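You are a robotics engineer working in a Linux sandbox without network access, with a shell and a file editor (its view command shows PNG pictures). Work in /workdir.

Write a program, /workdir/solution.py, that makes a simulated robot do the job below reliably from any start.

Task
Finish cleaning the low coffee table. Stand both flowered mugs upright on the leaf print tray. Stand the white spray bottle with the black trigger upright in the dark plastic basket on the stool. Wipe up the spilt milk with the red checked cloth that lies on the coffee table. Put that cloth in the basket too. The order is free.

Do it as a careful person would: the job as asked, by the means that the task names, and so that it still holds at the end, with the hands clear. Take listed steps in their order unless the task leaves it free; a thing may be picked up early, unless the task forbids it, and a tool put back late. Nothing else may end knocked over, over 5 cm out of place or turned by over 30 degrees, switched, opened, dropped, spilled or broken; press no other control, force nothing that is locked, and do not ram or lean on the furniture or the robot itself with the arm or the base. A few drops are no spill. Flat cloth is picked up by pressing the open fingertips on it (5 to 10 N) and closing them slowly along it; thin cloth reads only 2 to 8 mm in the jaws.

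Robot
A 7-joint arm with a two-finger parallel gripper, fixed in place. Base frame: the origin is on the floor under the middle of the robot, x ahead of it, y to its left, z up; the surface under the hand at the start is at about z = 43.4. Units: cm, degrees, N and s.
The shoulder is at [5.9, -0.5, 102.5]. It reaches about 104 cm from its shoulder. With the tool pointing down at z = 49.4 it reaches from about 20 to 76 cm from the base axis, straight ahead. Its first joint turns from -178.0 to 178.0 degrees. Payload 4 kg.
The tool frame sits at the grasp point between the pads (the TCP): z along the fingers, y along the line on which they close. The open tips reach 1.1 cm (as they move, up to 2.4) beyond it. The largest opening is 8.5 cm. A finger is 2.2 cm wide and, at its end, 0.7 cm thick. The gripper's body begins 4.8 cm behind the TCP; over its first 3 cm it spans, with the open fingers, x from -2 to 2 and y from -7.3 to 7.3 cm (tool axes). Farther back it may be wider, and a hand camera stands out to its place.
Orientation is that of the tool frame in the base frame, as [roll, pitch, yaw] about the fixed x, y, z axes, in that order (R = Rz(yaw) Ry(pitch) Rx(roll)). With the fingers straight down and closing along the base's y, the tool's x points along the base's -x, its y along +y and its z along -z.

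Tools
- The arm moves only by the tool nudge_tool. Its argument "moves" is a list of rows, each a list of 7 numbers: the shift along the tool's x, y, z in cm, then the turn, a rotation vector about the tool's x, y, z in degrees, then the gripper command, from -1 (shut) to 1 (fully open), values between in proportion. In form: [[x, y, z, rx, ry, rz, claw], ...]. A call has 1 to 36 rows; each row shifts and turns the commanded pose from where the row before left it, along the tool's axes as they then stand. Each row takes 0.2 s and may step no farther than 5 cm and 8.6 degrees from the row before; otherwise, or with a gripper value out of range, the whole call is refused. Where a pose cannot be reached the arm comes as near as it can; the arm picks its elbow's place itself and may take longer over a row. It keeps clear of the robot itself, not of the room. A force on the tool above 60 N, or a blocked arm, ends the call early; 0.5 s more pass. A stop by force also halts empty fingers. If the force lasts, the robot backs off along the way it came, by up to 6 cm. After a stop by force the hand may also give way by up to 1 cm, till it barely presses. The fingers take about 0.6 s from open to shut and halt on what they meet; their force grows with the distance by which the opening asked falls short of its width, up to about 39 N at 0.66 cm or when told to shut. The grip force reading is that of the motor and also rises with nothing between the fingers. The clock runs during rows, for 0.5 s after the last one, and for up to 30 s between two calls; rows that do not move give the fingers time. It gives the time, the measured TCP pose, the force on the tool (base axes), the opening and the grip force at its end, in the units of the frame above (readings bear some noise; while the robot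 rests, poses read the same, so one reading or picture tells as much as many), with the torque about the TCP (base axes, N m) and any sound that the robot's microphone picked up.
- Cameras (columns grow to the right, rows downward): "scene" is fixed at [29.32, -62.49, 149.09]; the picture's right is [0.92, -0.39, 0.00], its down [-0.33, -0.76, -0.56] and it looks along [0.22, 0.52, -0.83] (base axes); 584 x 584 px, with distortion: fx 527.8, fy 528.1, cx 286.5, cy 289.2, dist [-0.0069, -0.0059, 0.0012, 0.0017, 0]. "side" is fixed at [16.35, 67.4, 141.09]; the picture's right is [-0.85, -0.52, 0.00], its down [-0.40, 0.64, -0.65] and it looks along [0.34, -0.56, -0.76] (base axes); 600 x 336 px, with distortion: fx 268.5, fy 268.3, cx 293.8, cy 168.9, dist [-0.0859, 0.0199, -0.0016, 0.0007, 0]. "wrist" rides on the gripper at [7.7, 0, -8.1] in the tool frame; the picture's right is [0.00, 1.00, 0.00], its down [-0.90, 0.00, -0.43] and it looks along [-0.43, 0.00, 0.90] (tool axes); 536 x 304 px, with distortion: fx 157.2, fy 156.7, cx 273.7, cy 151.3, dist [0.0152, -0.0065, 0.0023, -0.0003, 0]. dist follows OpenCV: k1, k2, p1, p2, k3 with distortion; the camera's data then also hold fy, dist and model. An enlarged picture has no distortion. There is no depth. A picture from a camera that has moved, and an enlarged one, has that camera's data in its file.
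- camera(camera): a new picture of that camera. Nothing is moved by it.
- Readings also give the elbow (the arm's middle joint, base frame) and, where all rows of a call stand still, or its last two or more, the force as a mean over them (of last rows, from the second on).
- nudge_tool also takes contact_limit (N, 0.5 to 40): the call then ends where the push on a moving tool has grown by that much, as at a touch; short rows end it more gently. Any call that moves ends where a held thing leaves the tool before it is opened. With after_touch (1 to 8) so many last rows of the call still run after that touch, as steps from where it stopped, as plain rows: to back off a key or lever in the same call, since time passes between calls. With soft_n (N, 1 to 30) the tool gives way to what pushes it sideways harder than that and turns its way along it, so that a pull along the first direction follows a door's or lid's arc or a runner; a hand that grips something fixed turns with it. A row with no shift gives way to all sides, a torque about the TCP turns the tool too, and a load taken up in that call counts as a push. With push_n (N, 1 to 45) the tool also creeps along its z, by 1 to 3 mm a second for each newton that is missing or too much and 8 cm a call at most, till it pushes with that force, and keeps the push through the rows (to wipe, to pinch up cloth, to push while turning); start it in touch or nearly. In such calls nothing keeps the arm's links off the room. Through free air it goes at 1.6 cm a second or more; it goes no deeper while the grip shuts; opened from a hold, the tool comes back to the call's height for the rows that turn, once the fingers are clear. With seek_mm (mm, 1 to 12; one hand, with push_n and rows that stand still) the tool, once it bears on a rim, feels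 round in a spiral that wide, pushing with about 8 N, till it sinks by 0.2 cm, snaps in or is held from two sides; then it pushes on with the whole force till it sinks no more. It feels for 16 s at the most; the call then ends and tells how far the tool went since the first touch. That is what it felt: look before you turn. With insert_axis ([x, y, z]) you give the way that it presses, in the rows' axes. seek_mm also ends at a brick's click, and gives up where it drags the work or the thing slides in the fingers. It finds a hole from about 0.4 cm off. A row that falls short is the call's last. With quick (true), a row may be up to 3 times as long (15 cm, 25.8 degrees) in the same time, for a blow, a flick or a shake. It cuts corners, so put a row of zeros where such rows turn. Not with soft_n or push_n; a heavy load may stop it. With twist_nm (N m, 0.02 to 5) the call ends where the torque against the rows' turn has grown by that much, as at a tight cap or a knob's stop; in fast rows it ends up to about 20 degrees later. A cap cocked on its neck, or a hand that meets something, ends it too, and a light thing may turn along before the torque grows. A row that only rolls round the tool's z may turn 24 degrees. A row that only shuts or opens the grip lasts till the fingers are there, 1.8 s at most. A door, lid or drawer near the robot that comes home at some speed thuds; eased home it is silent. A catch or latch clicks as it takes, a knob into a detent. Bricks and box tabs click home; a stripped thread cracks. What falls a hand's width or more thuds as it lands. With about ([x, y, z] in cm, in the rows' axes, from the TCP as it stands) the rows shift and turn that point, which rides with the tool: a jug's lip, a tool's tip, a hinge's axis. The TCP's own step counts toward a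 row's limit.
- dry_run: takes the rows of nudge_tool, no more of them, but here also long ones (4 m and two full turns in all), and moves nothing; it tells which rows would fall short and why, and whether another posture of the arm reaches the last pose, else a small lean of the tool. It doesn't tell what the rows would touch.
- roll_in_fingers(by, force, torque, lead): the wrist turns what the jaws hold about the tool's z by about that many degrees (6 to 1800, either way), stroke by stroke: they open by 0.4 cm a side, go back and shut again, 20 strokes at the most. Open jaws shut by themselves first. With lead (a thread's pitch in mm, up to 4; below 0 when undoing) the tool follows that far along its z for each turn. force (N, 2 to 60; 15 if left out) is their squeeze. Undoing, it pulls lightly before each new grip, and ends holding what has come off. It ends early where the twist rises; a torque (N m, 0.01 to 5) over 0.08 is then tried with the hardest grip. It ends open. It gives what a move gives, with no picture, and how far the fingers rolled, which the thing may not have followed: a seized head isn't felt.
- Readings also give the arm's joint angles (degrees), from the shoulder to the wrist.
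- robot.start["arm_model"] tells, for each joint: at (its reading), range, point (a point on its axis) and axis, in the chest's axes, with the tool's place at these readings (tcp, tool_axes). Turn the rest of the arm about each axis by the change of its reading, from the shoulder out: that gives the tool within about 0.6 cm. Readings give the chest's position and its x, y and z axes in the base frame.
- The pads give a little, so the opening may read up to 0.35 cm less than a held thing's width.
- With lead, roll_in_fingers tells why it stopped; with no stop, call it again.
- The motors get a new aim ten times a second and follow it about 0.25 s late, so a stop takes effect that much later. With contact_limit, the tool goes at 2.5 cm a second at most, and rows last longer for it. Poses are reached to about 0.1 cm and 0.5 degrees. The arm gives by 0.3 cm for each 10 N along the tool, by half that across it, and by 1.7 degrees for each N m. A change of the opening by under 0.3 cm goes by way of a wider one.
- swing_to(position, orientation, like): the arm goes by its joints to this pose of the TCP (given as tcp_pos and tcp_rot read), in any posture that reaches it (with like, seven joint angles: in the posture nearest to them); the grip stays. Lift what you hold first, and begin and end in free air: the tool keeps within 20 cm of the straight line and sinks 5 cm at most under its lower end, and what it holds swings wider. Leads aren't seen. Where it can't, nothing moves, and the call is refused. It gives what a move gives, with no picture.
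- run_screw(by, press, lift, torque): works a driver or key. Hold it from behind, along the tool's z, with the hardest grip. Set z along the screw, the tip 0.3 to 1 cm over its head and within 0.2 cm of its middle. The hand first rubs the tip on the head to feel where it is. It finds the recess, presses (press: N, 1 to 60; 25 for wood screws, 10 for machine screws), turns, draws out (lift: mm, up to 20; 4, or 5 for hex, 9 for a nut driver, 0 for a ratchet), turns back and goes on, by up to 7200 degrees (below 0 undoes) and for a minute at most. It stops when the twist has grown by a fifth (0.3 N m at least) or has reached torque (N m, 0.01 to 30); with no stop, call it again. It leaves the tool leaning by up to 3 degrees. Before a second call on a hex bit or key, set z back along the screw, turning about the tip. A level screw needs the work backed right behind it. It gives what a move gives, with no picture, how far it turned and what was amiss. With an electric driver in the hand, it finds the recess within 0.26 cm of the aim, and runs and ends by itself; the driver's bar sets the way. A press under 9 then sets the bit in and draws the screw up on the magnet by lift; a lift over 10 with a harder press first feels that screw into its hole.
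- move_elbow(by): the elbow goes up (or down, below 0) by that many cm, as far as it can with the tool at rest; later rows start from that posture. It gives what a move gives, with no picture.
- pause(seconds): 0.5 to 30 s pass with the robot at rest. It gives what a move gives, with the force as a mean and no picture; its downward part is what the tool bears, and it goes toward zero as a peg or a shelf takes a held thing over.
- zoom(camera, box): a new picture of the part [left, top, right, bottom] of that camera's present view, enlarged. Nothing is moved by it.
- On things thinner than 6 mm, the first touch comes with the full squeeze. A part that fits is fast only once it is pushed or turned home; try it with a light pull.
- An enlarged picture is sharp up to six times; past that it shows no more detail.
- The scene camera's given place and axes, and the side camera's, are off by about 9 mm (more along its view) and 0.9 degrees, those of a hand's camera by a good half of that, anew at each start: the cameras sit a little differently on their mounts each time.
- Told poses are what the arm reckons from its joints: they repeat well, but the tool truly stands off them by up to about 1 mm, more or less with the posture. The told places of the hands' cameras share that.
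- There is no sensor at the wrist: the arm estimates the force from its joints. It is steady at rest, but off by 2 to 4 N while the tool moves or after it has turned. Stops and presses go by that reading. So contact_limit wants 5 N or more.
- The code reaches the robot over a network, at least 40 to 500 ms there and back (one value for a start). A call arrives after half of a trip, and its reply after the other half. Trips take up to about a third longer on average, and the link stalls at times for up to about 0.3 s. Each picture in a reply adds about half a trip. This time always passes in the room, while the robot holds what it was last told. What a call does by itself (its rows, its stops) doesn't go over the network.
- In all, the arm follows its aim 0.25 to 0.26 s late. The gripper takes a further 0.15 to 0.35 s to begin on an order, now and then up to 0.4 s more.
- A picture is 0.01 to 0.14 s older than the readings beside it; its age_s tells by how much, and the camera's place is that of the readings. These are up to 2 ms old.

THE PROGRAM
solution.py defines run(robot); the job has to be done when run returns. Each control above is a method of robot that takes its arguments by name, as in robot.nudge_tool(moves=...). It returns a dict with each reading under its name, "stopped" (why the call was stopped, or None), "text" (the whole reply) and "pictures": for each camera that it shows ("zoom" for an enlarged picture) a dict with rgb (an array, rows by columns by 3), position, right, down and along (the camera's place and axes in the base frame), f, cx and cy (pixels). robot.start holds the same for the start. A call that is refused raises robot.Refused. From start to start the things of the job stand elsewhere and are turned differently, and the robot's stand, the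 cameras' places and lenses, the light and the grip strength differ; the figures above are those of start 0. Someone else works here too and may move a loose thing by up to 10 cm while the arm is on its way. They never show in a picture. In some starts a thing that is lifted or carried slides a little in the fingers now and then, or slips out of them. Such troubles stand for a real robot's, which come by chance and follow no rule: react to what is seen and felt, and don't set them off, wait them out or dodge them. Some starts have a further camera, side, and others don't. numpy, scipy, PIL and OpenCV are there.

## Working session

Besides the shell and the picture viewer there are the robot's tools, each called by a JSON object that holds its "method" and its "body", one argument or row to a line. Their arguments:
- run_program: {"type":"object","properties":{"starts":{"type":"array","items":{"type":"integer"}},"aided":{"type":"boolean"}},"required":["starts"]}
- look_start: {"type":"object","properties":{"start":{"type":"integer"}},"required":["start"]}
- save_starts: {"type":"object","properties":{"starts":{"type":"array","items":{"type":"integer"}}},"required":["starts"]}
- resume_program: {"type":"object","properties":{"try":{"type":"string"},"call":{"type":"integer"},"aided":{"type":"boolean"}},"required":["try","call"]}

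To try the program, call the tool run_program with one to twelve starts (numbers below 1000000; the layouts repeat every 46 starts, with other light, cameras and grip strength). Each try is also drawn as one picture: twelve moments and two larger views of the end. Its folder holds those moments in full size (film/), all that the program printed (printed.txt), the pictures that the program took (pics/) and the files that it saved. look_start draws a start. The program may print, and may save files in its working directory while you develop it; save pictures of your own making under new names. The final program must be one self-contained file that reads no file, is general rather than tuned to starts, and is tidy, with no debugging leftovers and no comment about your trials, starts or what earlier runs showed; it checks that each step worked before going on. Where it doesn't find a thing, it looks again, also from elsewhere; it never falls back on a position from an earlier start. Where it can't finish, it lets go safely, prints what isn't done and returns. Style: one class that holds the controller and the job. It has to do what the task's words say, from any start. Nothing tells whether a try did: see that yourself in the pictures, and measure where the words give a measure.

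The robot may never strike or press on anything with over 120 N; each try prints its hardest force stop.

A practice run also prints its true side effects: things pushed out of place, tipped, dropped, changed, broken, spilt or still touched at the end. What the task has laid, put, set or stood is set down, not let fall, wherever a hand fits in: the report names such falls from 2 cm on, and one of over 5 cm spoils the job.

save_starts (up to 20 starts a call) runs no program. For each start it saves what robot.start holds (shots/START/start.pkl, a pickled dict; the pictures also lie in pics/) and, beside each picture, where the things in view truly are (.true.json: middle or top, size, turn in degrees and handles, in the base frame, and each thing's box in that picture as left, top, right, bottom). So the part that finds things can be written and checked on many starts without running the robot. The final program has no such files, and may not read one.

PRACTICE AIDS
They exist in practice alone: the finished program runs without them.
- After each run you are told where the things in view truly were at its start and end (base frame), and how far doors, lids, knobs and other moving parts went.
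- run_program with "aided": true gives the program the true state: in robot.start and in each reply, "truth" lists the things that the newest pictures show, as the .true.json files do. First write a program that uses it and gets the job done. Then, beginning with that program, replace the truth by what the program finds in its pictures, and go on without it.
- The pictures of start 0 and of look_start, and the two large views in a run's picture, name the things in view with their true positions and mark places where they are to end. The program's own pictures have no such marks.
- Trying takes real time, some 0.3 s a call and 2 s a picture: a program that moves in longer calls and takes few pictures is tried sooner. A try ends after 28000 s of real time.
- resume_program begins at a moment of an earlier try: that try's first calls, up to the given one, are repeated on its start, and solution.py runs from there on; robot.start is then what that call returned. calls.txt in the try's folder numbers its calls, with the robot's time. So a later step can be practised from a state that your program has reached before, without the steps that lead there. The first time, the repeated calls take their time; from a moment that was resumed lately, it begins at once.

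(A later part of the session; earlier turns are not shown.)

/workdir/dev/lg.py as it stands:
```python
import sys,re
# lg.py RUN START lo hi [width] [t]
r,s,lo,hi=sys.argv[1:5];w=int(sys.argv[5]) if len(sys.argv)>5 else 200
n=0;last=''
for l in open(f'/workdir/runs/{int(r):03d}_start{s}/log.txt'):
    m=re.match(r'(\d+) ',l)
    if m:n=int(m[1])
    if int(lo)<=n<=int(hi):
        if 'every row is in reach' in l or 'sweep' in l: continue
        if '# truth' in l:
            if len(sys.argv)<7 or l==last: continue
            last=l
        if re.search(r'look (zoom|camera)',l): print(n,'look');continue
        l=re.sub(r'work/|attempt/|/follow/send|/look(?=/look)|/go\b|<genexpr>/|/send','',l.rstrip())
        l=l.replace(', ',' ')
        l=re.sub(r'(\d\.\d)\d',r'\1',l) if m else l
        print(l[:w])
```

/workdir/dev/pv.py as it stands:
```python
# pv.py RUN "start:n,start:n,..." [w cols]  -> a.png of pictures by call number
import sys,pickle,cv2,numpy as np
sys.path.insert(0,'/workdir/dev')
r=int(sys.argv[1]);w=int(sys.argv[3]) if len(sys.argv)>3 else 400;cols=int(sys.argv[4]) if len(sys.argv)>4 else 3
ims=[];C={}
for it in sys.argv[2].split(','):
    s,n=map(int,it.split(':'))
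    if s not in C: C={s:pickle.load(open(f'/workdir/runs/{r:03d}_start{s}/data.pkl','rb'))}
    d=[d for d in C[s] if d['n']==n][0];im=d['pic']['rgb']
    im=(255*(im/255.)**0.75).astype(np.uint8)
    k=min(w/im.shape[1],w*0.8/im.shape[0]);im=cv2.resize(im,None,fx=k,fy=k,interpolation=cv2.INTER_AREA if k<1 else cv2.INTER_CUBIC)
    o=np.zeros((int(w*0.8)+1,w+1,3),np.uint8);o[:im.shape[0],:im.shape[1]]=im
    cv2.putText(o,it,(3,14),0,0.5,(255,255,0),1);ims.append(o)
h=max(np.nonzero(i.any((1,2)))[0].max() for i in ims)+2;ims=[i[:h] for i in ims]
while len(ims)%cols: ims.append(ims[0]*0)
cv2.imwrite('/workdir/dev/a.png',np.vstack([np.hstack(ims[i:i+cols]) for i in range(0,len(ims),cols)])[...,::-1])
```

{"method": "run_program", "body": {
  "starts": [1,4,12,22,5,9,31],
  "aided": true
}}

```text
start 1: the program ran to its end; ended at 319 s after 195 calls; force stops 0; side effects: none; picture: runs/019_start1/film.png
truly, at the start (base frame, cm): flowered mug middle [67.3, -17.5, 47.7], turned -119.0 degrees; leaf print tray top [34.0, -20.8, 43.7], turned -87.0 degrees; flowered mug middle [75.0, 3.1, 47.7], turned -157.0 degrees; spray bottle middle [26.2, 20.0, 52.0], turned 90.0 degrees; plastic basket top [47.8, 50.1, 45.3], turned 92.0 degrees; checked cloth middle [52.8, 15.2, 43.5], its own corners [[66.2, 1.5, 43.5], [66.6, 27.5, 43.5], [40.3, 28.3, 43.5], [39.9, 2.2, 43.5]], 100% lying open; plastic basket middle [47.8, 50.1, 50.7], turned 92.0 degrees; leaf print tray middle [34.0, -20.8, 44.2], turned -87.0 degrees
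truly, at the end (base frame, cm): flowered mug middle [32.6, -27.2, 48.0], turned -178.0 degrees; leaf print tray top [34.0, -20.8, 43.7], turned -87.0 degrees; flowered mug middle [32.6, -13.9, 48.0], turned 152.0 degrees; spray bottle middle [42.8, 51.0, 53.9], turned 54.0 degrees; plastic basket top [47.8, 50.1, 45.3], turned 92.0 degrees; checked cloth middle [51.8, 51.2, 47.6], its own corners [[55.4, 52.7, 45.4], [52.9, 55.7, 45.5], [48.8, 47.0, 45.6], [48.9, 46.5, 45.8]], 18% lying open; plastic basket middle [47.8, 50.1, 50.7], turned 92.0 degrees; leaf print tray middle [34.0, -20.8, 44.2], turned -87.0 degrees
truly, parts that move: black spray nozzle turns from 0 (shut) to 90 (open) degrees: 90 at the start, 90 to 90 on the way, 90 at the end; black spray trigger turns from 0 (shut) to 22 (open) degrees: -0 at the start, -0 to -0 on the way, -0 at the end

start 4: the program ran to its end; ended at 309 s after 193 calls; force stops 0; side effects: none; picture: runs/019_start4/film.png
truly, at the start (base frame, cm): flowered mug middle [74.1, 18.8, 47.7], turned -126.0 degrees; leaf print tray top [58.9, -9.1, 43.7], turned 130.0 degrees; flowered mug middle [61.1, 37.8, 47.7], turned -78.0 degrees; spray bottle middle [20.4, 26.2, 52.0], turned 135.0 degrees; plastic basket top [0.1, 72.5, 45.3], turned 48.0 degrees; checked cloth middle [26.7, 48.1, 43.5], its own corners [[45.8, 47.9, 43.5], [27.6, 66.5, 43.5], [8.5, 48.5, 43.5], [26.7, 29.8, 43.5]], 100% lying open; plastic basket middle [0.1, 72.5, 50.7], turned 48.0 degrees; spray head middle [21.0, 25.7, 54.6], turned 135.0 degrees; black spray nozzle middle [24.6, 22.0, 64.0], turned to 90.0 degrees (shut 0.0, open 90.0); black spray trigger middle [23.8, 22.8, 60.6], turned to -0.0 degrees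 (shut 0.0, open 22.0)
truly, at the end (base frame, cm): flowered mug middle [53.1, -4.2, 48.0], turned 175.0 degrees; leaf print tray top [58.9, -9.1, 43.7], turned 130.0 degrees; flowered mug middle [61.7, -15.3, 48.0], turned -138.0 degrees; spray bottle middle [3.7, 69.4, 53.9], turned 93.0 degrees; plastic basket top [-0.1, 72.3, 45.3], turned 49.0 degrees; checked cloth middle [-2.4, 77.8, 48.0], its own corners [[-1.8, 80.4, 45.6], [0.8, 80.9, 45.4], [-0.7, 74.1, 45.4], [-6.2, 73.8, 46.2]], 19% lying open; plastic basket middle [-0.1, 72.3, 50.7], turned 49.0 degrees; leaf print tray middle [58.9, -9.1, 44.2], turned 130.0 degrees
truly, parts that move: black spray nozzle turns from 0 (shut) to 90 (open) degrees: 90 at the start, 90 to 90 on the way, 90 at the end; black spray trigger turns from 0 (shut) to 22 (open) degrees: -0 at the start, -0 to -0 on the way, -0 at the end

start 12: the program ran to its end; ended at 335 s after 207 calls; force stops 0; side effects: none; picture: runs/019_start12/film.png
truly, at the start (base frame, cm): flowered mug middle [52.7, 66.4, 47.7], turned 113.0 degrees; leaf print tray top [75.6, 41.7, 43.7], turned 100.0 degrees; flowered mug middle [43.0, 32.4, 47.7], turned 23.0 degrees; spray bottle middle [85.8, 5.0, 52.0], turned -90.0 degrees; plastic basket top [68.5, -28.5, 45.3], turned 9.0 degrees; checked cloth middle [62.2, 9.8, 43.5], its own corners [[48.8, 23.5, 43.5], [48.4, -2.5, 43.5], [74.7, -3.3, 43.5], [75.1, 22.8, 43.5]], 100% lying open; plastic basket middle [68.5, -28.5, 50.7], turned 9.0 degrees
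truly, at the end (base frame, cm): flowered mug middle [76.0, 49.1, 48.0], turned 45.0 degrees; leaf print tray top [75.6, 41.7, 43.7], turned 100.0 degrees; flowered mug middle [78.4, 35.6, 48.0], turned 1.0 degrees; spray bottle middle [69.9, -33.7, 53.9], turned 153.0 degrees; checked cloth middle [68.5, -24.7, 47.7], its own corners [[64.1, -20.7, 45.4], [63.9, -26.8, 45.4], [73.8, -25.6, 45.4], [75.1, -26.0, 45.4]], 18% lying open; plastic basket middle [68.5, -28.5, 50.7], turned 9.0 degrees; leaf print tray middle [75.6, 41.7, 44.2], turned 100.0 degrees
truly, parts that move: black spray nozzle turns from 0 (shut) to 90 (open) degrees: 90 at the start, 90 to 90 on the way, 90 at the end; black spray trigger turns from 0 (shut) to 22 (open) degrees: -0 at the start, -0 to -0 on the way, -0 at the end

start 22: the program ran to its end; ended at 332 s after 218 calls; force stops 0; side effects: none; picture: runs/019_start22/film.png
truly, at the start (base frame, cm): flowered mug middle [8.9, 74.0, 47.7], turned -153.0 degrees; leaf print tray top [46.4, 70.0, 43.7], turned 121.0 degrees; flowered mug middle [31.5, 53.7, 47.7], turned 32.0 degrees; spray bottle middle [64.9, 50.8, 52.0], turned -45.0 degrees; plastic basket top [78.3, 22.0, 45.3], turned -24.0 degrees; checked cloth middle [51.3, 43.9, 43.7], its own corners [[32.3, 44.2, 43.5], [50.4, 25.5, 43.5], [69.3, 43.9, 43.5], [51.2, 61.6, 43.8]], 100% lying open; plastic basket middle [78.3, 22.0, 50.7], turned -24.0 degrees
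truly, at the end (base frame, cm): flowered mug middle [48.2, 63.6, 48.0], turned -141.0 degrees; leaf print tray top [46.4, 70.0, 43.7], turned 121.0 degrees; flowered mug middle [44.0, 77.2, 48.0], turned 64.0 degrees; spray bottle middle [76.5, 17.2, 54.0], turned -166.0 degrees; plastic basket top [78.3, 22.0, 45.3], turned -24.0 degrees; checked cloth middle [78.5, 25.8, 46.9], its own corners [[79.7, 24.1, 45.6], [73.6, 22.6, 45.4], [73.6, 17.4, 45.4], [85.2, 24.7, 46.2]], 22% lying open; plastic basket middle [78.3, 22.0, 50.7], turned -24.0 degrees; spray head middle [77.3, 17.3, 56.6], turned -166.0 degrees; black spray nozzle middle [82.5, 18.4, 66.0], turned to 90.0 degrees (shut 0.0, open 90.0); black spray trigger middle [81.4, 18.2, 62.6], turned to -0.0 degrees (shut 0.0, open 22.0)
truly, parts that move: black spray nozzle turns from 0 (shut) to 90 (open) degrees: 90 at the start, 90 to 90 on the way, 90 at the end; black spray trigger turns from 0 (shut) to 22 (open) degrees: -0 at the start, -0 to -0 on the way, -0 at the end

start 5: the program ran to its end; ended at 430 s after 309 calls; force stops 0; side effects: mug tipped; mug was dropped, not set down; flowered mug was let fall 11 cm into its place; picture: runs/019_start5/film.png
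truly, at the start (base frame, cm): flowered mug middle [79.4, 24.6, 47.7], turned -53.0 degrees; leaf print tray top [51.1, -1.6, 43.7], turned -122.0 degrees; flowered mug middle [48.7, 31.8, 47.7], turned 114.0 degrees; spray bottle middle [18.6, 32.7, 52.0], turned 135.0 degrees; plastic basket top [5.3, 65.0, 45.3], turned -39.0 degrees; checked cloth middle [33.4, 41.0, 43.6], its own corners [[52.4, 41.2, 43.5], [34.0, 59.4, 43.5], [15.5, 40.9, 43.6], [33.6, 22.9, 43.5]], 100% lying open; plastic basket middle [5.3, 65.0, 50.7], turned -39.0 degrees; leaf print tray middle [51.1, -1.6, 44.2], turned -122.0 degrees; black spray nozzle middle [22.8, 28.5, 64.0], turned to 90.0 degrees (shut 0.0, open 90.0); black spray trigger middle [22.0, 29.4, 60.6], turned to -0.0 degrees (shut 0.0, open 22.0)
truly, at the end (base frame, cm): flowered mug middle [61.2, 2.8, 46.7], turned -10.0 degrees; leaf print tray top [51.1, -1.7, 43.7], turned -123.0 degrees; flowered mug middle [49.3, -8.1, 48.0], turned -39.0 degrees; spray bottle middle [2.0, 61.1, 54.0], turned 163.0 degrees; plastic basket top [5.3, 65.0, 45.3], turned -39.0 degrees; checked cloth middle [6.4, 69.1, 46.8], its own corners [[5.3, 66.3, 45.4], [1.5, 68.4, 45.4], [0.7, 64.2, 45.4], [10.5, 63.5, 47.7]], 20% lying open; plastic basket middle [5.3, 65.0, 50.7], turned -39.0 degrees; black spray nozzle middle [7.5, 59.1, 66.1], turned to 90.0 degrees (shut 0.0, open 90.0); spray head middle [2.7, 60.8, 56.6], turned 163.0 degrees; black spray trigger middle [6.4, 59.5, 62.7], turned to -0.0 degrees (shut 0.0, open 22.0)
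truly, parts that move: black spray nozzle turns from 0 (shut) to 90 (open) degrees: 90 at the start, 90 to 90 on the way, 90 at the end; black spray trigger turns from 0 (shut) to 22 (open) degrees: -0 at the start, -0 to -0 on the way, -0 at the end
mug onto the tray: the mug slipped out of the fingers
mug onto the tray: no upright mug is in sight
mug onto the tray: no upright mug is in sight
mug onto the tray: no upright mug is in sight
mug onto the tray: no upright mug is in sight
Not done: mug onto the tray

start 9: the program ran to its end; ended at 322 s after 207 calls; force stops 0; side effects: none; picture: runs/019_start9/film.png
truly, at the start (base frame, cm): flowered mug middle [54.7, 38.3, 47.7], turned 98.0 degrees; leaf print tray top [76.2, 23.2, 43.7], turned 95.0 degrees; flowered mug middle [49.3, 13.9, 47.7], turned 7.0 degrees; spray bottle middle [81.3, -10.0, 52.0], turned -90.0 degrees; plastic basket top [62.2, -40.1, 45.3], turned -89.0 degrees; checked cloth middle [57.2, -5.1, 43.5], its own corners [[43.7, 8.5, 43.5], [43.4, -17.5, 43.5], [69.7, -18.2, 43.5], [69.7, 7.5, 44.9]], 100% lying open; plastic basket middle [62.2, -40.1, 50.7], turned -89.0 degrees
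truly, at the end (base frame, cm): flowered mug middle [76.9, 30.6, 48.0], turned 47.0 degrees; leaf print tray top [76.2, 23.2, 43.7], turned 95.0 degrees; flowered mug middle [78.8, 16.8, 48.0], turned 2.0 degrees; spray bottle middle [57.0, -40.9, 53.9], turned -39.0 degrees; plastic basket top [62.2, -40.1, 45.3], turned -89.0 degrees; checked cloth middle [66.9, -41.0, 47.8], its own corners [[63.8, -37.4, 45.9], [63.2, -42.0, 45.4], [68.4, -44.6, 45.4], [69.9, -38.7, 45.7]], 16% lying open; plastic basket middle [62.2, -40.1, 50.7], turned -89.0 degrees; leaf print tray middle [76.2, 23.2, 44.2], turned 95.0 degrees
truly, parts that move: black spray nozzle turns from 0 (shut) to 90 (open) degrees: 90 at the start, 90 to 90 on the way, 90 at the end; black spray trigger turns from 0 (shut) to 22 (open) degrees: -0 at the start, -0 to -0 on the way, -0 at the end

start 31: the program ran to its end; ended at 405 s after 227 calls; force stops 0; side effects: none; picture: runs/019_start31/film.png
truly, at the start (base frame, cm): flowered mug middle [78.2, -14.8, 47.7], turned 86.0 degrees; leaf print tray top [42.1, -23.8, 43.7], turned -41.0 degrees; flowered mug middle [63.5, 2.7, 47.7], turned -144.0 degrees; spray bottle middle [41.7, 25.0, 52.0], turned 90.0 degrees; plastic basket top [54.0, 55.4, 45.3], turned 104.0 degrees; checked cloth middle [57.6, 20.3, 43.6], its own corners [[71.1, 6.9, 43.5], [71.1, 32.9, 43.5], [44.9, 32.8, 43.5], [44.9, 7.4, 43.5]], 100% lying open; plastic basket middle [54.0, 55.4, 50.7], turned 104.0 degrees; black spray nozzle middle [41.7, 19.1, 64.0], turned to 90.0 degrees (shut 0.0, open 90.0); spray head middle [41.7, 24.2, 54.6], turned 90.0 degrees; black spray trigger middle [41.7, 20.2, 60.6], turned to -0.0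 degrees (shut 0.0, open 22.0)
truly, at the end (base frame, cm): flowered mug middle [36.7, -18.0, 48.0], turned 117.0 degrees; leaf print tray top [42.1, -23.8, 43.7], turned -41.0 degrees; flowered mug middle [45.8, -29.2, 48.0], turned -129.0 degrees; spray bottle middle [48.6, 54.8, 54.0], turned 172.0 degrees; plastic basket top [54.0, 55.4, 45.3], turned 104.0 degrees; checked cloth middle [55.7, 59.8, 47.5], its own corners [[54.5, 57.1, 45.4], [49.9, 59.5, 45.8], [47.9, 57.0, 45.4], [64.2, 59.4, 45.4]], 16% lying open; plastic basket middle [54.0, 55.4, 50.7], turned 104.0 degrees; spray head middle [49.3, 54.6, 56.6], turned 172.0 degrees; black spray nozzle middle [54.2, 53.8, 66.2], turned to 90.0 degrees (shut 0.0, open 90.0); black spray trigger middle [53.2, 54.0, 62.7], turned to -0.0 degrees (shut 0.0, open 22.0)
truly, parts that move: black spray nozzle turns from 0 (shut) to 90 (open) degrees: 90 at the start, 90 to 90 on the way, 90 at the end; black spray trigger turns from 0 (shut) to 22 (open) degrees: -0 at the start, -0 to -0 on the way, -0 at the end
mug onto the tray: the mug slipped out of the fingers
```

```bash
cd /workdir; cp solution.py dev/sol_019.py; for s in 5 31; do python3 dev/lg.py 19 $s 0 240 230 | grep -B7 -A1 'left the tool' | grep -v 'look$\|# best' | cut -c1-200; echo; done; grep -h 'TOUCH mug\|TOUCH bottle' runs/019*/log.txt | awk '{printf "%s %s; ",$3,$4}'; echo; grep -h GLANCE runs/019*/log.txt | sort -k3,4 | awk '{printf "%s %s s%s d%s t%s e%s; ",substr($3,1,3),substr($4,1,1),$6,$8,$10,$14}'; echo; grep -h 'STOWED\|TIE' runs/019*/log.txt | tr '\n' ' '
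L=""; for s in 1 4 12 22 5 9 31; do n=$(grep -E '^[0-9]+ .*cloth_is_stowed/look_at' runs/019_start$s/log.txt | tail -1 | cut -d' ' -f1); L="$L,$s:$n"; done; n=$(grep -A12 'left the tool' runs/019_start5/log.txt | grep -E '^[0-9]+ .*look zoom' | head -1 | cut -d' ' -f1); python3 dev/pv.py 19 ${L#,},5:$n 360 4
```

```text
   # GLANCE mug True sup 0.99 shift 0.01 turn 0.0 g -0.04 ERR 0.13
52 put_away/pick_up/feel_way/follow 14 {'contact_limit': 12} t 78.2 [78.3 26.1 49.1] [-180.0 -25.0 -22.1] F [0.2 0.7 0.8] w 8.5 0.0 j [36 105 58 22 -45 46 -50]
53 put_away/pick_up/grip 8  t 80.6 [78.2 26.0 49.0] [179.8 -25.0 -22.0] F [0.3 0.3 0.7] w 7.2 12.3 j [36 105 58 22 -45 46 -50] mean force: [0.2 0.5 0.5]
54 put_away/pick_up/grip 3  t 82.1 [78.2 26.0 49.1] [179.7 -25.0 -22.0] F [0.6 -0.1 0.4] w 7.2 32.6 j [36 105 58 22 -45 46 -50] mean force: [0.5 0.1 0.4]
55 put_away/set_down 10  t 84.7 [78.3 26.1 62.0] [180.0 -25.0 -22.0] F [-0.4 0.6 -2.3] w 7.2 32.9 j [42 89 55 43 -46 46 -36]
57 put_away/set_down/carry_home/travel 13  t 87.9 [56.7 4.8 61.9] [179.8 -24.8 2.8] F [0.0 -1.0 -0.6] w 0.0 27.1 j [-3 64 -13 116 -24 -27 26] stopped in row 13: the held thing left the tool; the comma
   # TROUBLE the mug slipped out of the fingers

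94 put_away/pick_up/travel 6  t 156.2 [65.0 3.8 57.8] [-180.0 0.0 21.2] F [2.1 0.0 -0.2] w 8.5 0.1 j [-1 75 -9 69 15 37 8]
95 put_away/pick_up/travel 3  t 157.6 [65.0 3.8 56.0] [179.9 0.0 21.2] F [1.6 0.1 1.4] w 8.5 0.0 j [-1 77 -9 68 15 36 8]
   # GLANCE mug True sup 0.91 shift 0.16 turn 0.0 g 0.01 ERR 0.23
97 put_away/pick_up/feel_way/follow 14 {'contact_limit': 12} t 161.7 [64.8 3.8 49.0] [179.9 0.0 21.2] F [-0.5 0.1 -1.2] w 8.5 0.1 j [0 85 -8 62 15 34 8]
98 put_away/pick_up/grip 8  t 164.2 [64.9 3.7 49.1] [179.9 -0.1 21.2] F [-0.8 0.4 -1.2] w 7.3 11.7 j [0 85 -8 62 15 34 8] mean force: [-0.5 0.2 -1.0]
99 put_away/pick_up/grip 3  t 165.8 [64.9 3.7 49.0] [179.9 0.0 21.2] F [-0.7 0.3 -1.5] w 7.3 30.0 j [0 85 -8 62 15 34 8] mean force: [-0.6 0.3 -1.3]
100 put_away/set_down 11  t 168.6 [65.0 3.8 59.5] [-180.0 -0.3 21.1] F [-0.4 0.8 -0.2] w 0.0 23.2 j [-2 73 -10 70 16 38 7] stopped in row 10: the held thing left the tool; the commanded pose is now th
   # TROUBLE the mug slipped out of the fingers

bottle -0.06; mug -0.02; mug -0.04; bottle 0.01; mug 0.04; mug -0.12; mug 0.01; mug -0.1; bottle 0.21; mug 0.02; mug -0.13; bottle 0.23; bottle 0.04; mug 0.08; mug 0.01; mug -0.06; bottle 0.15; bottle 0.06; mug 0.01; mug -0.04; 
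bas T s0.43 d0.73 t0.1 e0.39; bas T s0.48 d0.40 t2.7 e0.38; bas T s0.49 d0.51 t-1.2 e0.50; bas T s0.59 d0.19 t0.0 e0.74; bas T s0.59 d0.31 t0.0 e0.33; bas T s0.60 d0.59 t0.6 e0.84; bas T s0.62 d0.87 t-0.3 e1.81; bas T s0.63 d0.63 t0.4 e1.44; bas T s0.72 d0.48 t0.0 e1.15; bas T s0.84 d0.09 t0.0 e0.56; bas T s0.86 d0.87 t-0.4 e0.11; bot T s0.71 d0.13 t0.0 e0.18; bot T s0.74 d0.08 t0.0 e0.05; bot T s0.76 d0.05 t0.0 e0.09; bot T s0.77 d0.14 t0.0 e0.11; bot T s0.80 d0.09 t0.0 e0.02; bot T s0.82 d0.00 t0.0 e0.05; bot T s0.83 d0.13 t0.0 e0.16; mug F s0.14 d0.36 t0.0 e8.54; mug F s0.21 d0.17 t0.0 e6.95; mug F s0.25 d0.74 t0.0 e8.13; mug T s0.91 d0.05 t0.0 e0.19; mug T s0.91 d0.13 t0.0 e0.28; mug T s0.91 d0.16 t0.0 e0.23; mug T s0.94 d0.10 t0.0 e0.17; mug T s0.96 d0.05 t0.0 e0.13; mug T s0.96 d0.08 t0.0 e0.17; mug T s0.97 d0.05 t0.0 e0.06; mug T s0.99 d0.01 t0.0 e0.13; mug T s0.99 d0.12 t0.0 e0.19; mug T s0.99 d0.21 t0.0 e0.29; mug T s1.00 d0.08 t0.0 e0.14; mug T s1.00 d0.13 t0.0 e0.29; mug T s1.00 d0.13 t0.0 e0.22; mug T s1.00 d0.13 t0.0 e0.17; mug T s1.00 d0.23 t0.0 e0.38; tra T s0.65 d0.11 t0.3 e0.08; tra T s0.77 d0.30 t0.4 e0.22; tra T s0.79 d0.09 t0.2 e0.09; tra T s0.81 d0.14 t0.0 e0.16; tra T s0.86 d0.24 t0.1 e0.16; tra T s0.87 d0.18 t0.1 e0.27; tra T s0.87 d0.22 t-0.1 e0.14; tra T s0.88 d0.16 t-0.3 e0.16; tra T s0.92 d0.06 t0.2 e0.02; tra T s0.97 d0.24 t0.0 e0.13; tra T s0.99 d0.16 t0.2 e0.12; tra T s1.00 d0.20 t-0.1 e0.13; tra T s1.00 d0.22 t0.1 e0.11; 
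   # TIE None mugs touch [False, False]    # STOWED True    # TIE None mugs touch [False, False]    # STOWED True    # TIE -287.1000843463298 mugs touch [False, False]    # STOWED True    # TIE -284.86789712914924 mugs touch [True, False]    # STOWED True    # TIE None mugs touch [False, False]    # STOWED True    # TIE -285.29594271115786 mugs touch [True, False]    # STOWED True    # TIE None mugs touch [False, False]    # STOWED True 
```

View /workdir/dev/a.png

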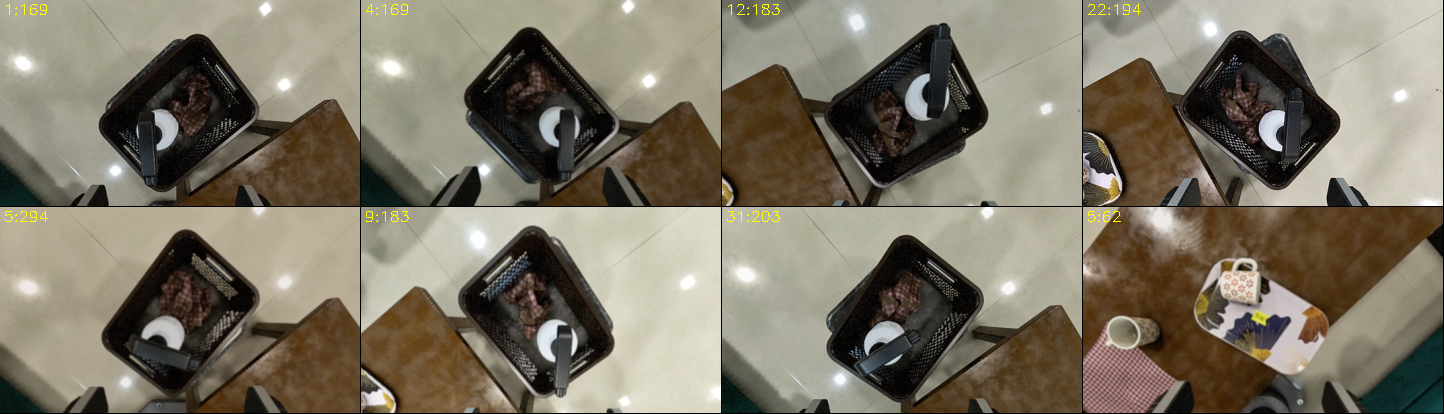

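{"method": "run_program", "body": {
  "starts": [2,6,7,8,10,11,13,26]
}}

```text
start 2: the program ran to its end; ended at 444 s after 306 calls; force stops 0; side effects: none; picture: runs/020_start2/film.png
truly, at the start (base frame, cm): flowered mug middle [49.6, 47.3, 47.7], turned 169.0 degrees; leaf print tray top [73.3, 42.2, 43.7], turned 78.0 degrees; flowered mug middle [47.8, 32.1, 47.7], turned -41.0 degrees; spray bottle middle [77.0, 7.3, 52.0], turned -90.0 degrees; plastic basket top [62.9, -32.4, 45.3], turned 14.0 degrees; checked cloth middle [57.2, 4.8, 43.5], its own corners [[43.8, 18.5, 43.5], [43.4, -7.5, 43.5], [69.7, -8.3, 43.5], [70.1, 17.8, 43.5]], 100% lying open; plastic basket middle [62.9, -32.4, 50.7], turned 14.0 degrees
truly, at the end (base frame, cm): flowered mug middle [70.3, 35.9, 48.0], turned -174.0 degrees; leaf print tray top [73.3, 42.2, 43.7], turned 78.0 degrees; flowered mug middle [76.4, 49.2, 48.0], turned 29.0 degrees; spray bottle middle [64.3, -37.6, 53.9], turned 147.0 degrees; plastic basket top [62.9, -32.4, 45.3], turned 14.0 degrees; checked cloth middle [60.8, -30.0, 47.5], its own corners [[58.6, -28.3, 45.7], [57.2, -33.0, 45.5], [63.3, -31.5, 45.9], [62.7, -30.8, 45.5]], 17% lying open; plastic basket middle [62.9, -32.4, 50.7], turned 14.0 degrees; leaf print tray middle [73.3, 42.2, 44.2], turned 78.0 degrees
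truly, parts that move: black spray nozzle turns from 0 (shut) to 90 (open) degrees: 90 at the start, 90 to 90 on the way, 90 at the end; black spray trigger turns from 0 (shut) to 22 (open) degrees: -0 at the start, -0 to -0 on the way, -0 at the end

start 6: the program ran to its end; ended at 320 s after 197 calls; force stops 0; side effects: none; picture: runs/020_start6/film.png
truly, at the start (base frame, cm): flowered mug middle [48.4, 61.3, 47.7], turned 67.0 degrees; leaf print tray top [65.0, 41.5, 43.7], turned 175.0 degrees; flowered mug middle [36.6, 46.9, 47.7], turned 157.0 degrees; spray bottle middle [72.0, -0.5, 52.0], turned -90.0 degrees; plastic basket top [59.2, -36.2, 45.3], turned 8.0 degrees; checked cloth middle [52.1, -0.2, 43.5], its own corners [[38.8, 13.5, 43.5], [38.4, -12.5, 43.5], [64.7, -13.2, 43.5], [65.1, 12.8, 43.5]], 100% lying open; plastic basket middle [59.2, -36.2, 50.7], turned 8.0 degrees; black spray nozzle middle [72.0, 5.4, 64.0], turned to 90.0 degrees (shut 0.0, open 90.0); black spray trigger middle [72.0, 4.3, 60.6], turned to -0.0 degrees (shut 0.0, open 22.0); spray head middle [72.0, 0.3, 54.6], turned -90.0 degrees
truly, at the end (base frame, cm): flowered mug middle [72.9, 42.0, 48.0], turned 31.0 degrees; leaf print tray top [65.0, 41.5, 43.7], turned 175.0 degrees; flowered mug middle [57.1, 41.5, 48.0], turned -158.0 degrees; spray bottle middle [59.0, -31.5, 53.9], turned -31.0 degrees; plastic basket top [59.2, -36.2, 45.3], turned 8.0 degrees; checked cloth middle [61.6, -40.1, 48.3], its own corners [[58.6, -35.9, 45.4], [56.7, -37.9, 45.4], [62.9, -44.0, 45.8], [63.1, -45.2, 45.4]], 15% lying open; plastic basket middle [59.2, -36.2, 50.7], turned 8.0 degrees; leaf print tray middle [65.0, 41.5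, 44.2], turned 175.0 degrees
truly, parts that move: black spray nozzle turns from 0 (shut) to 90 (open) degrees: 90 at the start, 90 to 90 on the way, 90 at the end; black spray trigger turns from 0 (shut) to 22 (open) degrees: -0 at the start, -0 to -0 on the way, -0 at the end

start 7: the program ran to its end; ended at 375 s after 202 calls; force stops 0; side effects: none; picture: runs/020_start7/film.png
truly, at the start (base frame, cm): flowered mug middle [68.3, 13.5, 47.7], turned 166.0 degrees; leaf print tray top [78.8, -22.3, 43.7], turned 16.0 degrees; flowered mug middle [52.5, 1.4, 47.7], turned -110.0 degrees; spray bottle middle [52.2, -49.6, 52.0], turned -135.0 degrees; plastic basket top [7.7, -70.1, 45.3], turned -135.0 degrees; checked cloth middle [29.7, -44.0, 43.5], its own corners [[29.9, -24.9, 43.5], [11.2, -43.1, 43.5], [29.3, -62.2, 43.5], [48.0, -44.0, 43.5]], 100% lying open; plastic basket middle [7.7, -70.1, 50.7], turned -135.0 degrees; black spray nozzle middle [56.4, -45.4, 64.0], turned to 90.0 degrees (shut 0.0, open 90.0); spray head middle [52.7, -49.1, 54.6], turned -135.0 degrees; black spray trigger middle [55.6, -46.2, 60.6], turned to -0.0 degrees (shut 0.0, open 22.0)
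truly, at the end (base frame, cm): flowered mug middle [84.9, -19.4, 48.0], turned 123.0 degrees; leaf print tray top [78.9, -22.3, 43.7], turned 16.0 degrees; flowered mug middle [71.4, -23.9, 48.0], turned 175.0 degrees; spray bottle middle [3.9, -67.4, 53.9], turned -92.0 degrees; plastic basket top [7.7, -70.1, 45.3], turned -135.0 degrees; checked cloth middle [10.4, -75.3, 47.8], its own corners [[12.1, -74.2, 45.4], [6.9, -72.2, 45.4], [9.7, -80.0, 45.4], [10.7, -78.3, 46.0]], 17% lying open; plastic basket middle [7.7, -70.1, 50.7], turned -135.0 degrees; leaf print tray middle [78.9, -22.3, 44.2], turned 16.0 degrees
truly, parts that move: black spray nozzle turns from 0 (shut) to 90 (open) degrees: 90 at the start, 90 to 90 on the way, 90 at the end; black spray trigger turns from 0 (shut) to 22 (open) degrees: -0 at the start, -0 to -0 on the way, -0 at the end

start 8: the program ran to its end; ended at 399 s after 221 calls; force stops 0; side effects: none; picture: runs/020_start8/film.png
truly, at the start (base frame, cm): flowered mug middle [48.6, 44.4, 47.7], turned 153.0 degrees; leaf print tray top [71.5, 45.3, 43.7], turned 86.0 degrees; flowered mug middle [49.1, 32.2, 47.7], turned 16.0 degrees; spray bottle middle [82.0, 17.9, 52.0], turned -90.0 degrees; plastic basket top [67.8, -34.4, 45.3], turned 79.0 degrees; checked cloth middle [62.2, 4.8, 43.5], its own corners [[48.8, 18.5, 43.5], [48.4, -7.5, 43.5], [74.7, -8.3, 43.5], [75.1, 17.8, 43.5]], 100% lying open; plastic basket middle [67.8, -34.4, 50.7], turned 79.0 degrees
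truly, at the end (base frame, cm): flowered mug middle [69.5, 38.0, 48.0], turned -148.0 degrees; leaf print tray top [71.5, 45.3, 43.7], turned 86.0 degrees; flowered mug middle [73.1, 53.0, 48.0], turned 48.0 degrees; spray bottle middle [73.0, -35.8, 53.9], turned 152.0 degrees; plastic basket top [67.8, -34.4, 45.3], turned 79.0 degrees; checked cloth middle [62.4, -34.2, 47.8], its own corners [[58.4, -26.7, 45.4], [61.5, -30.5, 45.4], [63.3, -38.5, 45.5], [63.9, -38.8, 45.6]], 17% lying open; plastic basket middle [67.8, -34.4, 50.7], turned 79.0 degrees; leaf print tray middle [71.5, 45.3, 44.2], turned 86.0 degrees
truly, parts that move: black spray nozzle turns from 0 (shut) to 90 (open) degrees: 90 at the start, 90 to 90 on the way, 90 at the end; black spray trigger turns from 0 (shut) to 22 (open) degrees: -0 at the start, -0 to -0 on the way, -0 at the end

start 10: the program ran to its end; ended at 680 s after 411 calls; force stops 0; side effects: none; picture: runs/020_start10/film.png
truly, at the start (base frame, cm): flowered mug middle [37.2, 56.3, 47.7], turned -126.0 degrees; leaf print tray top [70.1, 48.6, 43.7], turned 151.0 degrees; flowered mug middle [50.3, 12.5, 47.7], turned -84.0 degrees; spray bottle middle [77.0, 2.9, 52.0], turned -90.0 degrees; plastic basket top [59.2, -39.4, 45.3], turned 178.0 degrees; checked cloth middle [56.8, -5.0, 43.5], its own corners [[43.2, 8.2, 43.5], [43.6, -17.7, 43.5], [69.8, -17.5, 43.5], [68.9, 8.3, 43.5]], 100% lying open; plastic basket middle [59.2, -39.4, 50.7], turned 178.0 degrees
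truly, at the end (base frame, cm): flowered mug middle [37.2, 56.3, 47.7], turned -126.0 degrees; leaf print tray top [70.1, 48.6, 43.7], turned 151.0 degrees; flowered mug middle [50.3, 12.5, 47.7], turned -84.0 degrees; spray bottle middle [77.0, 2.9, 52.0], turned -90.0 degrees; plastic basket top [59.2, -39.4, 45.3], turned 178.0 degrees; checked cloth middle [56.8, -5.0, 43.5], its own corners [[43.2, 8.2, 43.5], [43.6, -17.7, 43.5], [69.8, -17.5, 43.5], [68.9, 8.3, 43.5]], 100% lying open; plastic basket middle [59.2, -39.4, 50.7], turned 178.0 degrees; spray head middle [77.0, 3.7, 54.6], turned -90.0 degrees; black spray nozzle middle [77.0, 8.8, 64.0], turned to 90.0 degrees (shut 0.0, open 90.0); black spray trigger middle [77.0, 7.7, 60.6], turned to -0.0 degrees (shut 0.0, open 22.0)
truly, parts that move: black spray nozzle turns from 0 (shut) to 90 (open) degrees: 90 at the start, 90 to 90 on the way, 90 at the end; black spray trigger turns from 0 (shut) to 22 (open) degrees: -0 at the start, -0 to -0 on the way, -0 at the end
looking round: not all the things of the job are in sight
looking round: not all the things of the job are in sight
looking round: not all the things of the job are in sight
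looking round: not all the things of the job are in sight
looking round: not all the things of the job are in sight
Not done: the whole job

start 11: the program ran to its end; ended at 298 s after 190 calls; force stops 0; side effects: none; picture: runs/020_start11/film.png
truly, at the start (base frame, cm): flowered mug middle [85.1, 3.0, 47.7], turned -130.0 degrees; leaf print tray top [50.8, 11.2, 43.7], turned -5.0 degrees; flowered mug middle [66.4, 41.9, 47.7], turned -157.0 degrees; spray bottle middle [26.3, 27.4, 52.0], turned 135.0 degrees; plastic basket top [10.3, 62.7, 45.3], turned -138.0 degrees; checked cloth middle [40.8, 41.0, 43.5], its own corners [[59.9, 40.8, 43.5], [41.8, 59.5, 43.5], [22.7, 41.4, 43.5], [40.8, 22.7, 43.5]], 100% lying open; plastic basket middle [10.3, 62.7, 50.7], turned -138.0 degrees; black spray nozzle middle [30.5, 23.2, 64.0], turned to 90.0 degrees (shut 0.0, open 90.0); spray head middle [26.8, 26.9, 54.6], turned 135.0 degrees; black spray trigger middle [29.7, 24.0, 60.6], turned to -0.0 degrees (shut 0.0, open 22.0)
truly, at the end (base frame, cm): flowered mug middle [56.9, 8.8, 48.0], turned -99.0 degrees; leaf print tray top [50.8, 11.2, 43.7], turned -5.0 degrees; flowered mug middle [42.6, 11.3, 48.0], turned -163.0 degrees; spray bottle middle [13.1, 59.1, 53.9], turned 84.0 degrees; plastic basket top [10.3, 62.7, 45.3], turned -138.0 degrees; checked cloth middle [5.2, 65.8, 48.0], its own corners [[5.1, 69.7, 45.9], [2.2, 65.6, 45.4], [6.2, 59.8, 45.8], [6.3, 61.1, 45.4]], 16% lying open; plastic basket middle [10.3, 62.7, 50.7], turned -138.0 degrees; leaf print tray middle [50.8, 11.2, 44.2], turned -5.0 degrees
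truly, parts that move: black spray nozzle turns from 0 (shut) to 90 (open) degrees: 90 at the start, 90 to 90 on the way, 90 at the end; black spray trigger turns from 0 (shut) to 22 (open) degrees: -0 at the start, -0 to -0 on the way, -0 at the end

start 13: the program ran to its end; ended at 326 s after 199 calls; force stops 0; side effects: none; picture: runs/020_start13/film.png
truly, at the start (base frame, cm): flowered mug middle [54.1, 52.0, 47.7], turned -47.0 degrees; leaf print tray top [76.8, 21.7, 43.7], turned -5.0 degrees; flowered mug middle [47.0, 26.3, 47.7], turned -29.0 degrees; spray bottle middle [75.7, 0.0, 52.0], turned -90.0 degrees; plastic basket top [65.1, -32.2, 45.3], turned 79.0 degrees; checked cloth middle [62.4, 4.8, 43.8], its own corners [[49.2, 18.4, 43.5], [48.7, -7.6, 43.5], [74.8, -7.8, 43.5], [75.0, 17.3, 43.8]], 100% lying open; plastic basket middle [65.1, -32.2, 50.7], turned 79.0 degrees
truly, at the end (base frame, cm): flowered mug middle [84.8, 20.7, 48.0], turned -13.0 degrees; leaf print tray top [76.8, 21.7, 43.7], turned -5.0 degrees; flowered mug middle [68.9, 21.2, 48.0], turned -146.0 degrees; spray bottle middle [60.0, -31.7, 53.9], turned 120.0 degrees; plastic basket top [65.1, -32.2, 45.3], turned 79.0 degrees; checked cloth middle [68.4, -31.5, 47.1], its own corners [[69.1, -32.8, 45.4], [71.0, -27.1, 45.4], [58.5, -25.9, 45.4], [67.3, -37.1, 46.1]], 27% lying open; plastic basket middle [65.1, -32.2, 50.7], turned 79.0 degrees; spray head middle [60.4, -32.4, 56.5], turned 120.0 degrees; black spray nozzle middle [63.0, -36.9, 65.9], turned to 90.0 degrees (shut 0.0, open 90.0); black spray trigger middle [62.4, -35.9, 62.5], turned to -0.0 degrees (shut 0.0, open 22.0)
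truly, parts that move: black spray nozzle turns from 0 (shut) to 90 (open) degrees: 90 at the start, 90 to 90 on the way, 90 at the end; black spray trigger turns from 0 (shut) to 22 (open) degrees: -0 at the start, -0 to -0 on the way, -0 at the end

start 26: the program ran to its end; ended at 353 s after 215 calls; force stops 0; side effects: none; picture: runs/020_start26/film.png
truly, at the start (base frame, cm): flowered mug middle [26.5, 66.8, 47.7], turned 125.0 degrees; leaf print tray top [62.3, 53.0, 43.7], turned -67.0 degrees; flowered mug middle [23.5, 38.5, 47.7], turned -107.0 degrees; spray bottle middle [61.9, 20.0, 52.0], turned -90.0 degrees; plastic basket top [52.2, -10.1, 45.3], turned -88.0 degrees; checked cloth middle [47.3, 24.9, 43.6], its own corners [[33.8, 38.4, 43.5], [33.6, 12.4, 43.5], [59.9, 12.2, 43.6], [60.0, 37.8, 44.3]], 100% lying open; plastic basket middle [52.2, -10.1, 50.7], turned -88.0 degrees; black spray nozzle middle [61.9, 25.9, 64.0], turned to 90.0 degrees (shut 0.0, open 90.0); spray head middle [61.9, 20.8, 54.6], turned -90.0 degrees; black spray trigger middle [61.9, 24.8, 60.6], turned to -0.0 degrees (shut 0.0, open 22.0)
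truly, at the end (base frame, cm): flowered mug middle [59.5, 60.0, 48.0], turned 64.0 degrees; leaf print tray top [60.3, 52.0, 43.7], turned -76.0 degrees; flowered mug middle [60.2, 45.3, 48.0], turned -151.0 degrees; spray bottle middle [47.1, -8.8, 53.9], turned 138.0 degrees; plastic basket top [52.2, -10.1, 45.3], turned -89.0 degrees; checked cloth middle [56.0, -6.9, 47.2], its own corners [[52.9, -11.0, 45.6], [52.8, -5.5, 45.4], [44.4, -4.2, 45.4], [56.8, -13.7, 45.4]], 22% lying open; plastic basket middle [52.2, -10.1, 50.7], turned -89.0 degrees; spray head middle [47.7, -9.4, 56.5], turned 138.0 degrees; black spray nozzle middle [51.5, -13.0, 66.0], turned to 90.0 degrees (shut 0.0, open 90.0); black spray trigger middle [50.6, -12.1, 62.6], turned to -0.0 degrees (shut 0.0, open 22.0)
truly, parts that move: black spray nozzle turns from 0 (shut) to 90 (open) degrees: 90 at the start, 90 to 90 on the way, 90 at the end; black spray trigger turns from 0 (shut) to 22 (open) degrees: -0 at the start, -0 to -0 on the way, -0 at the end
```

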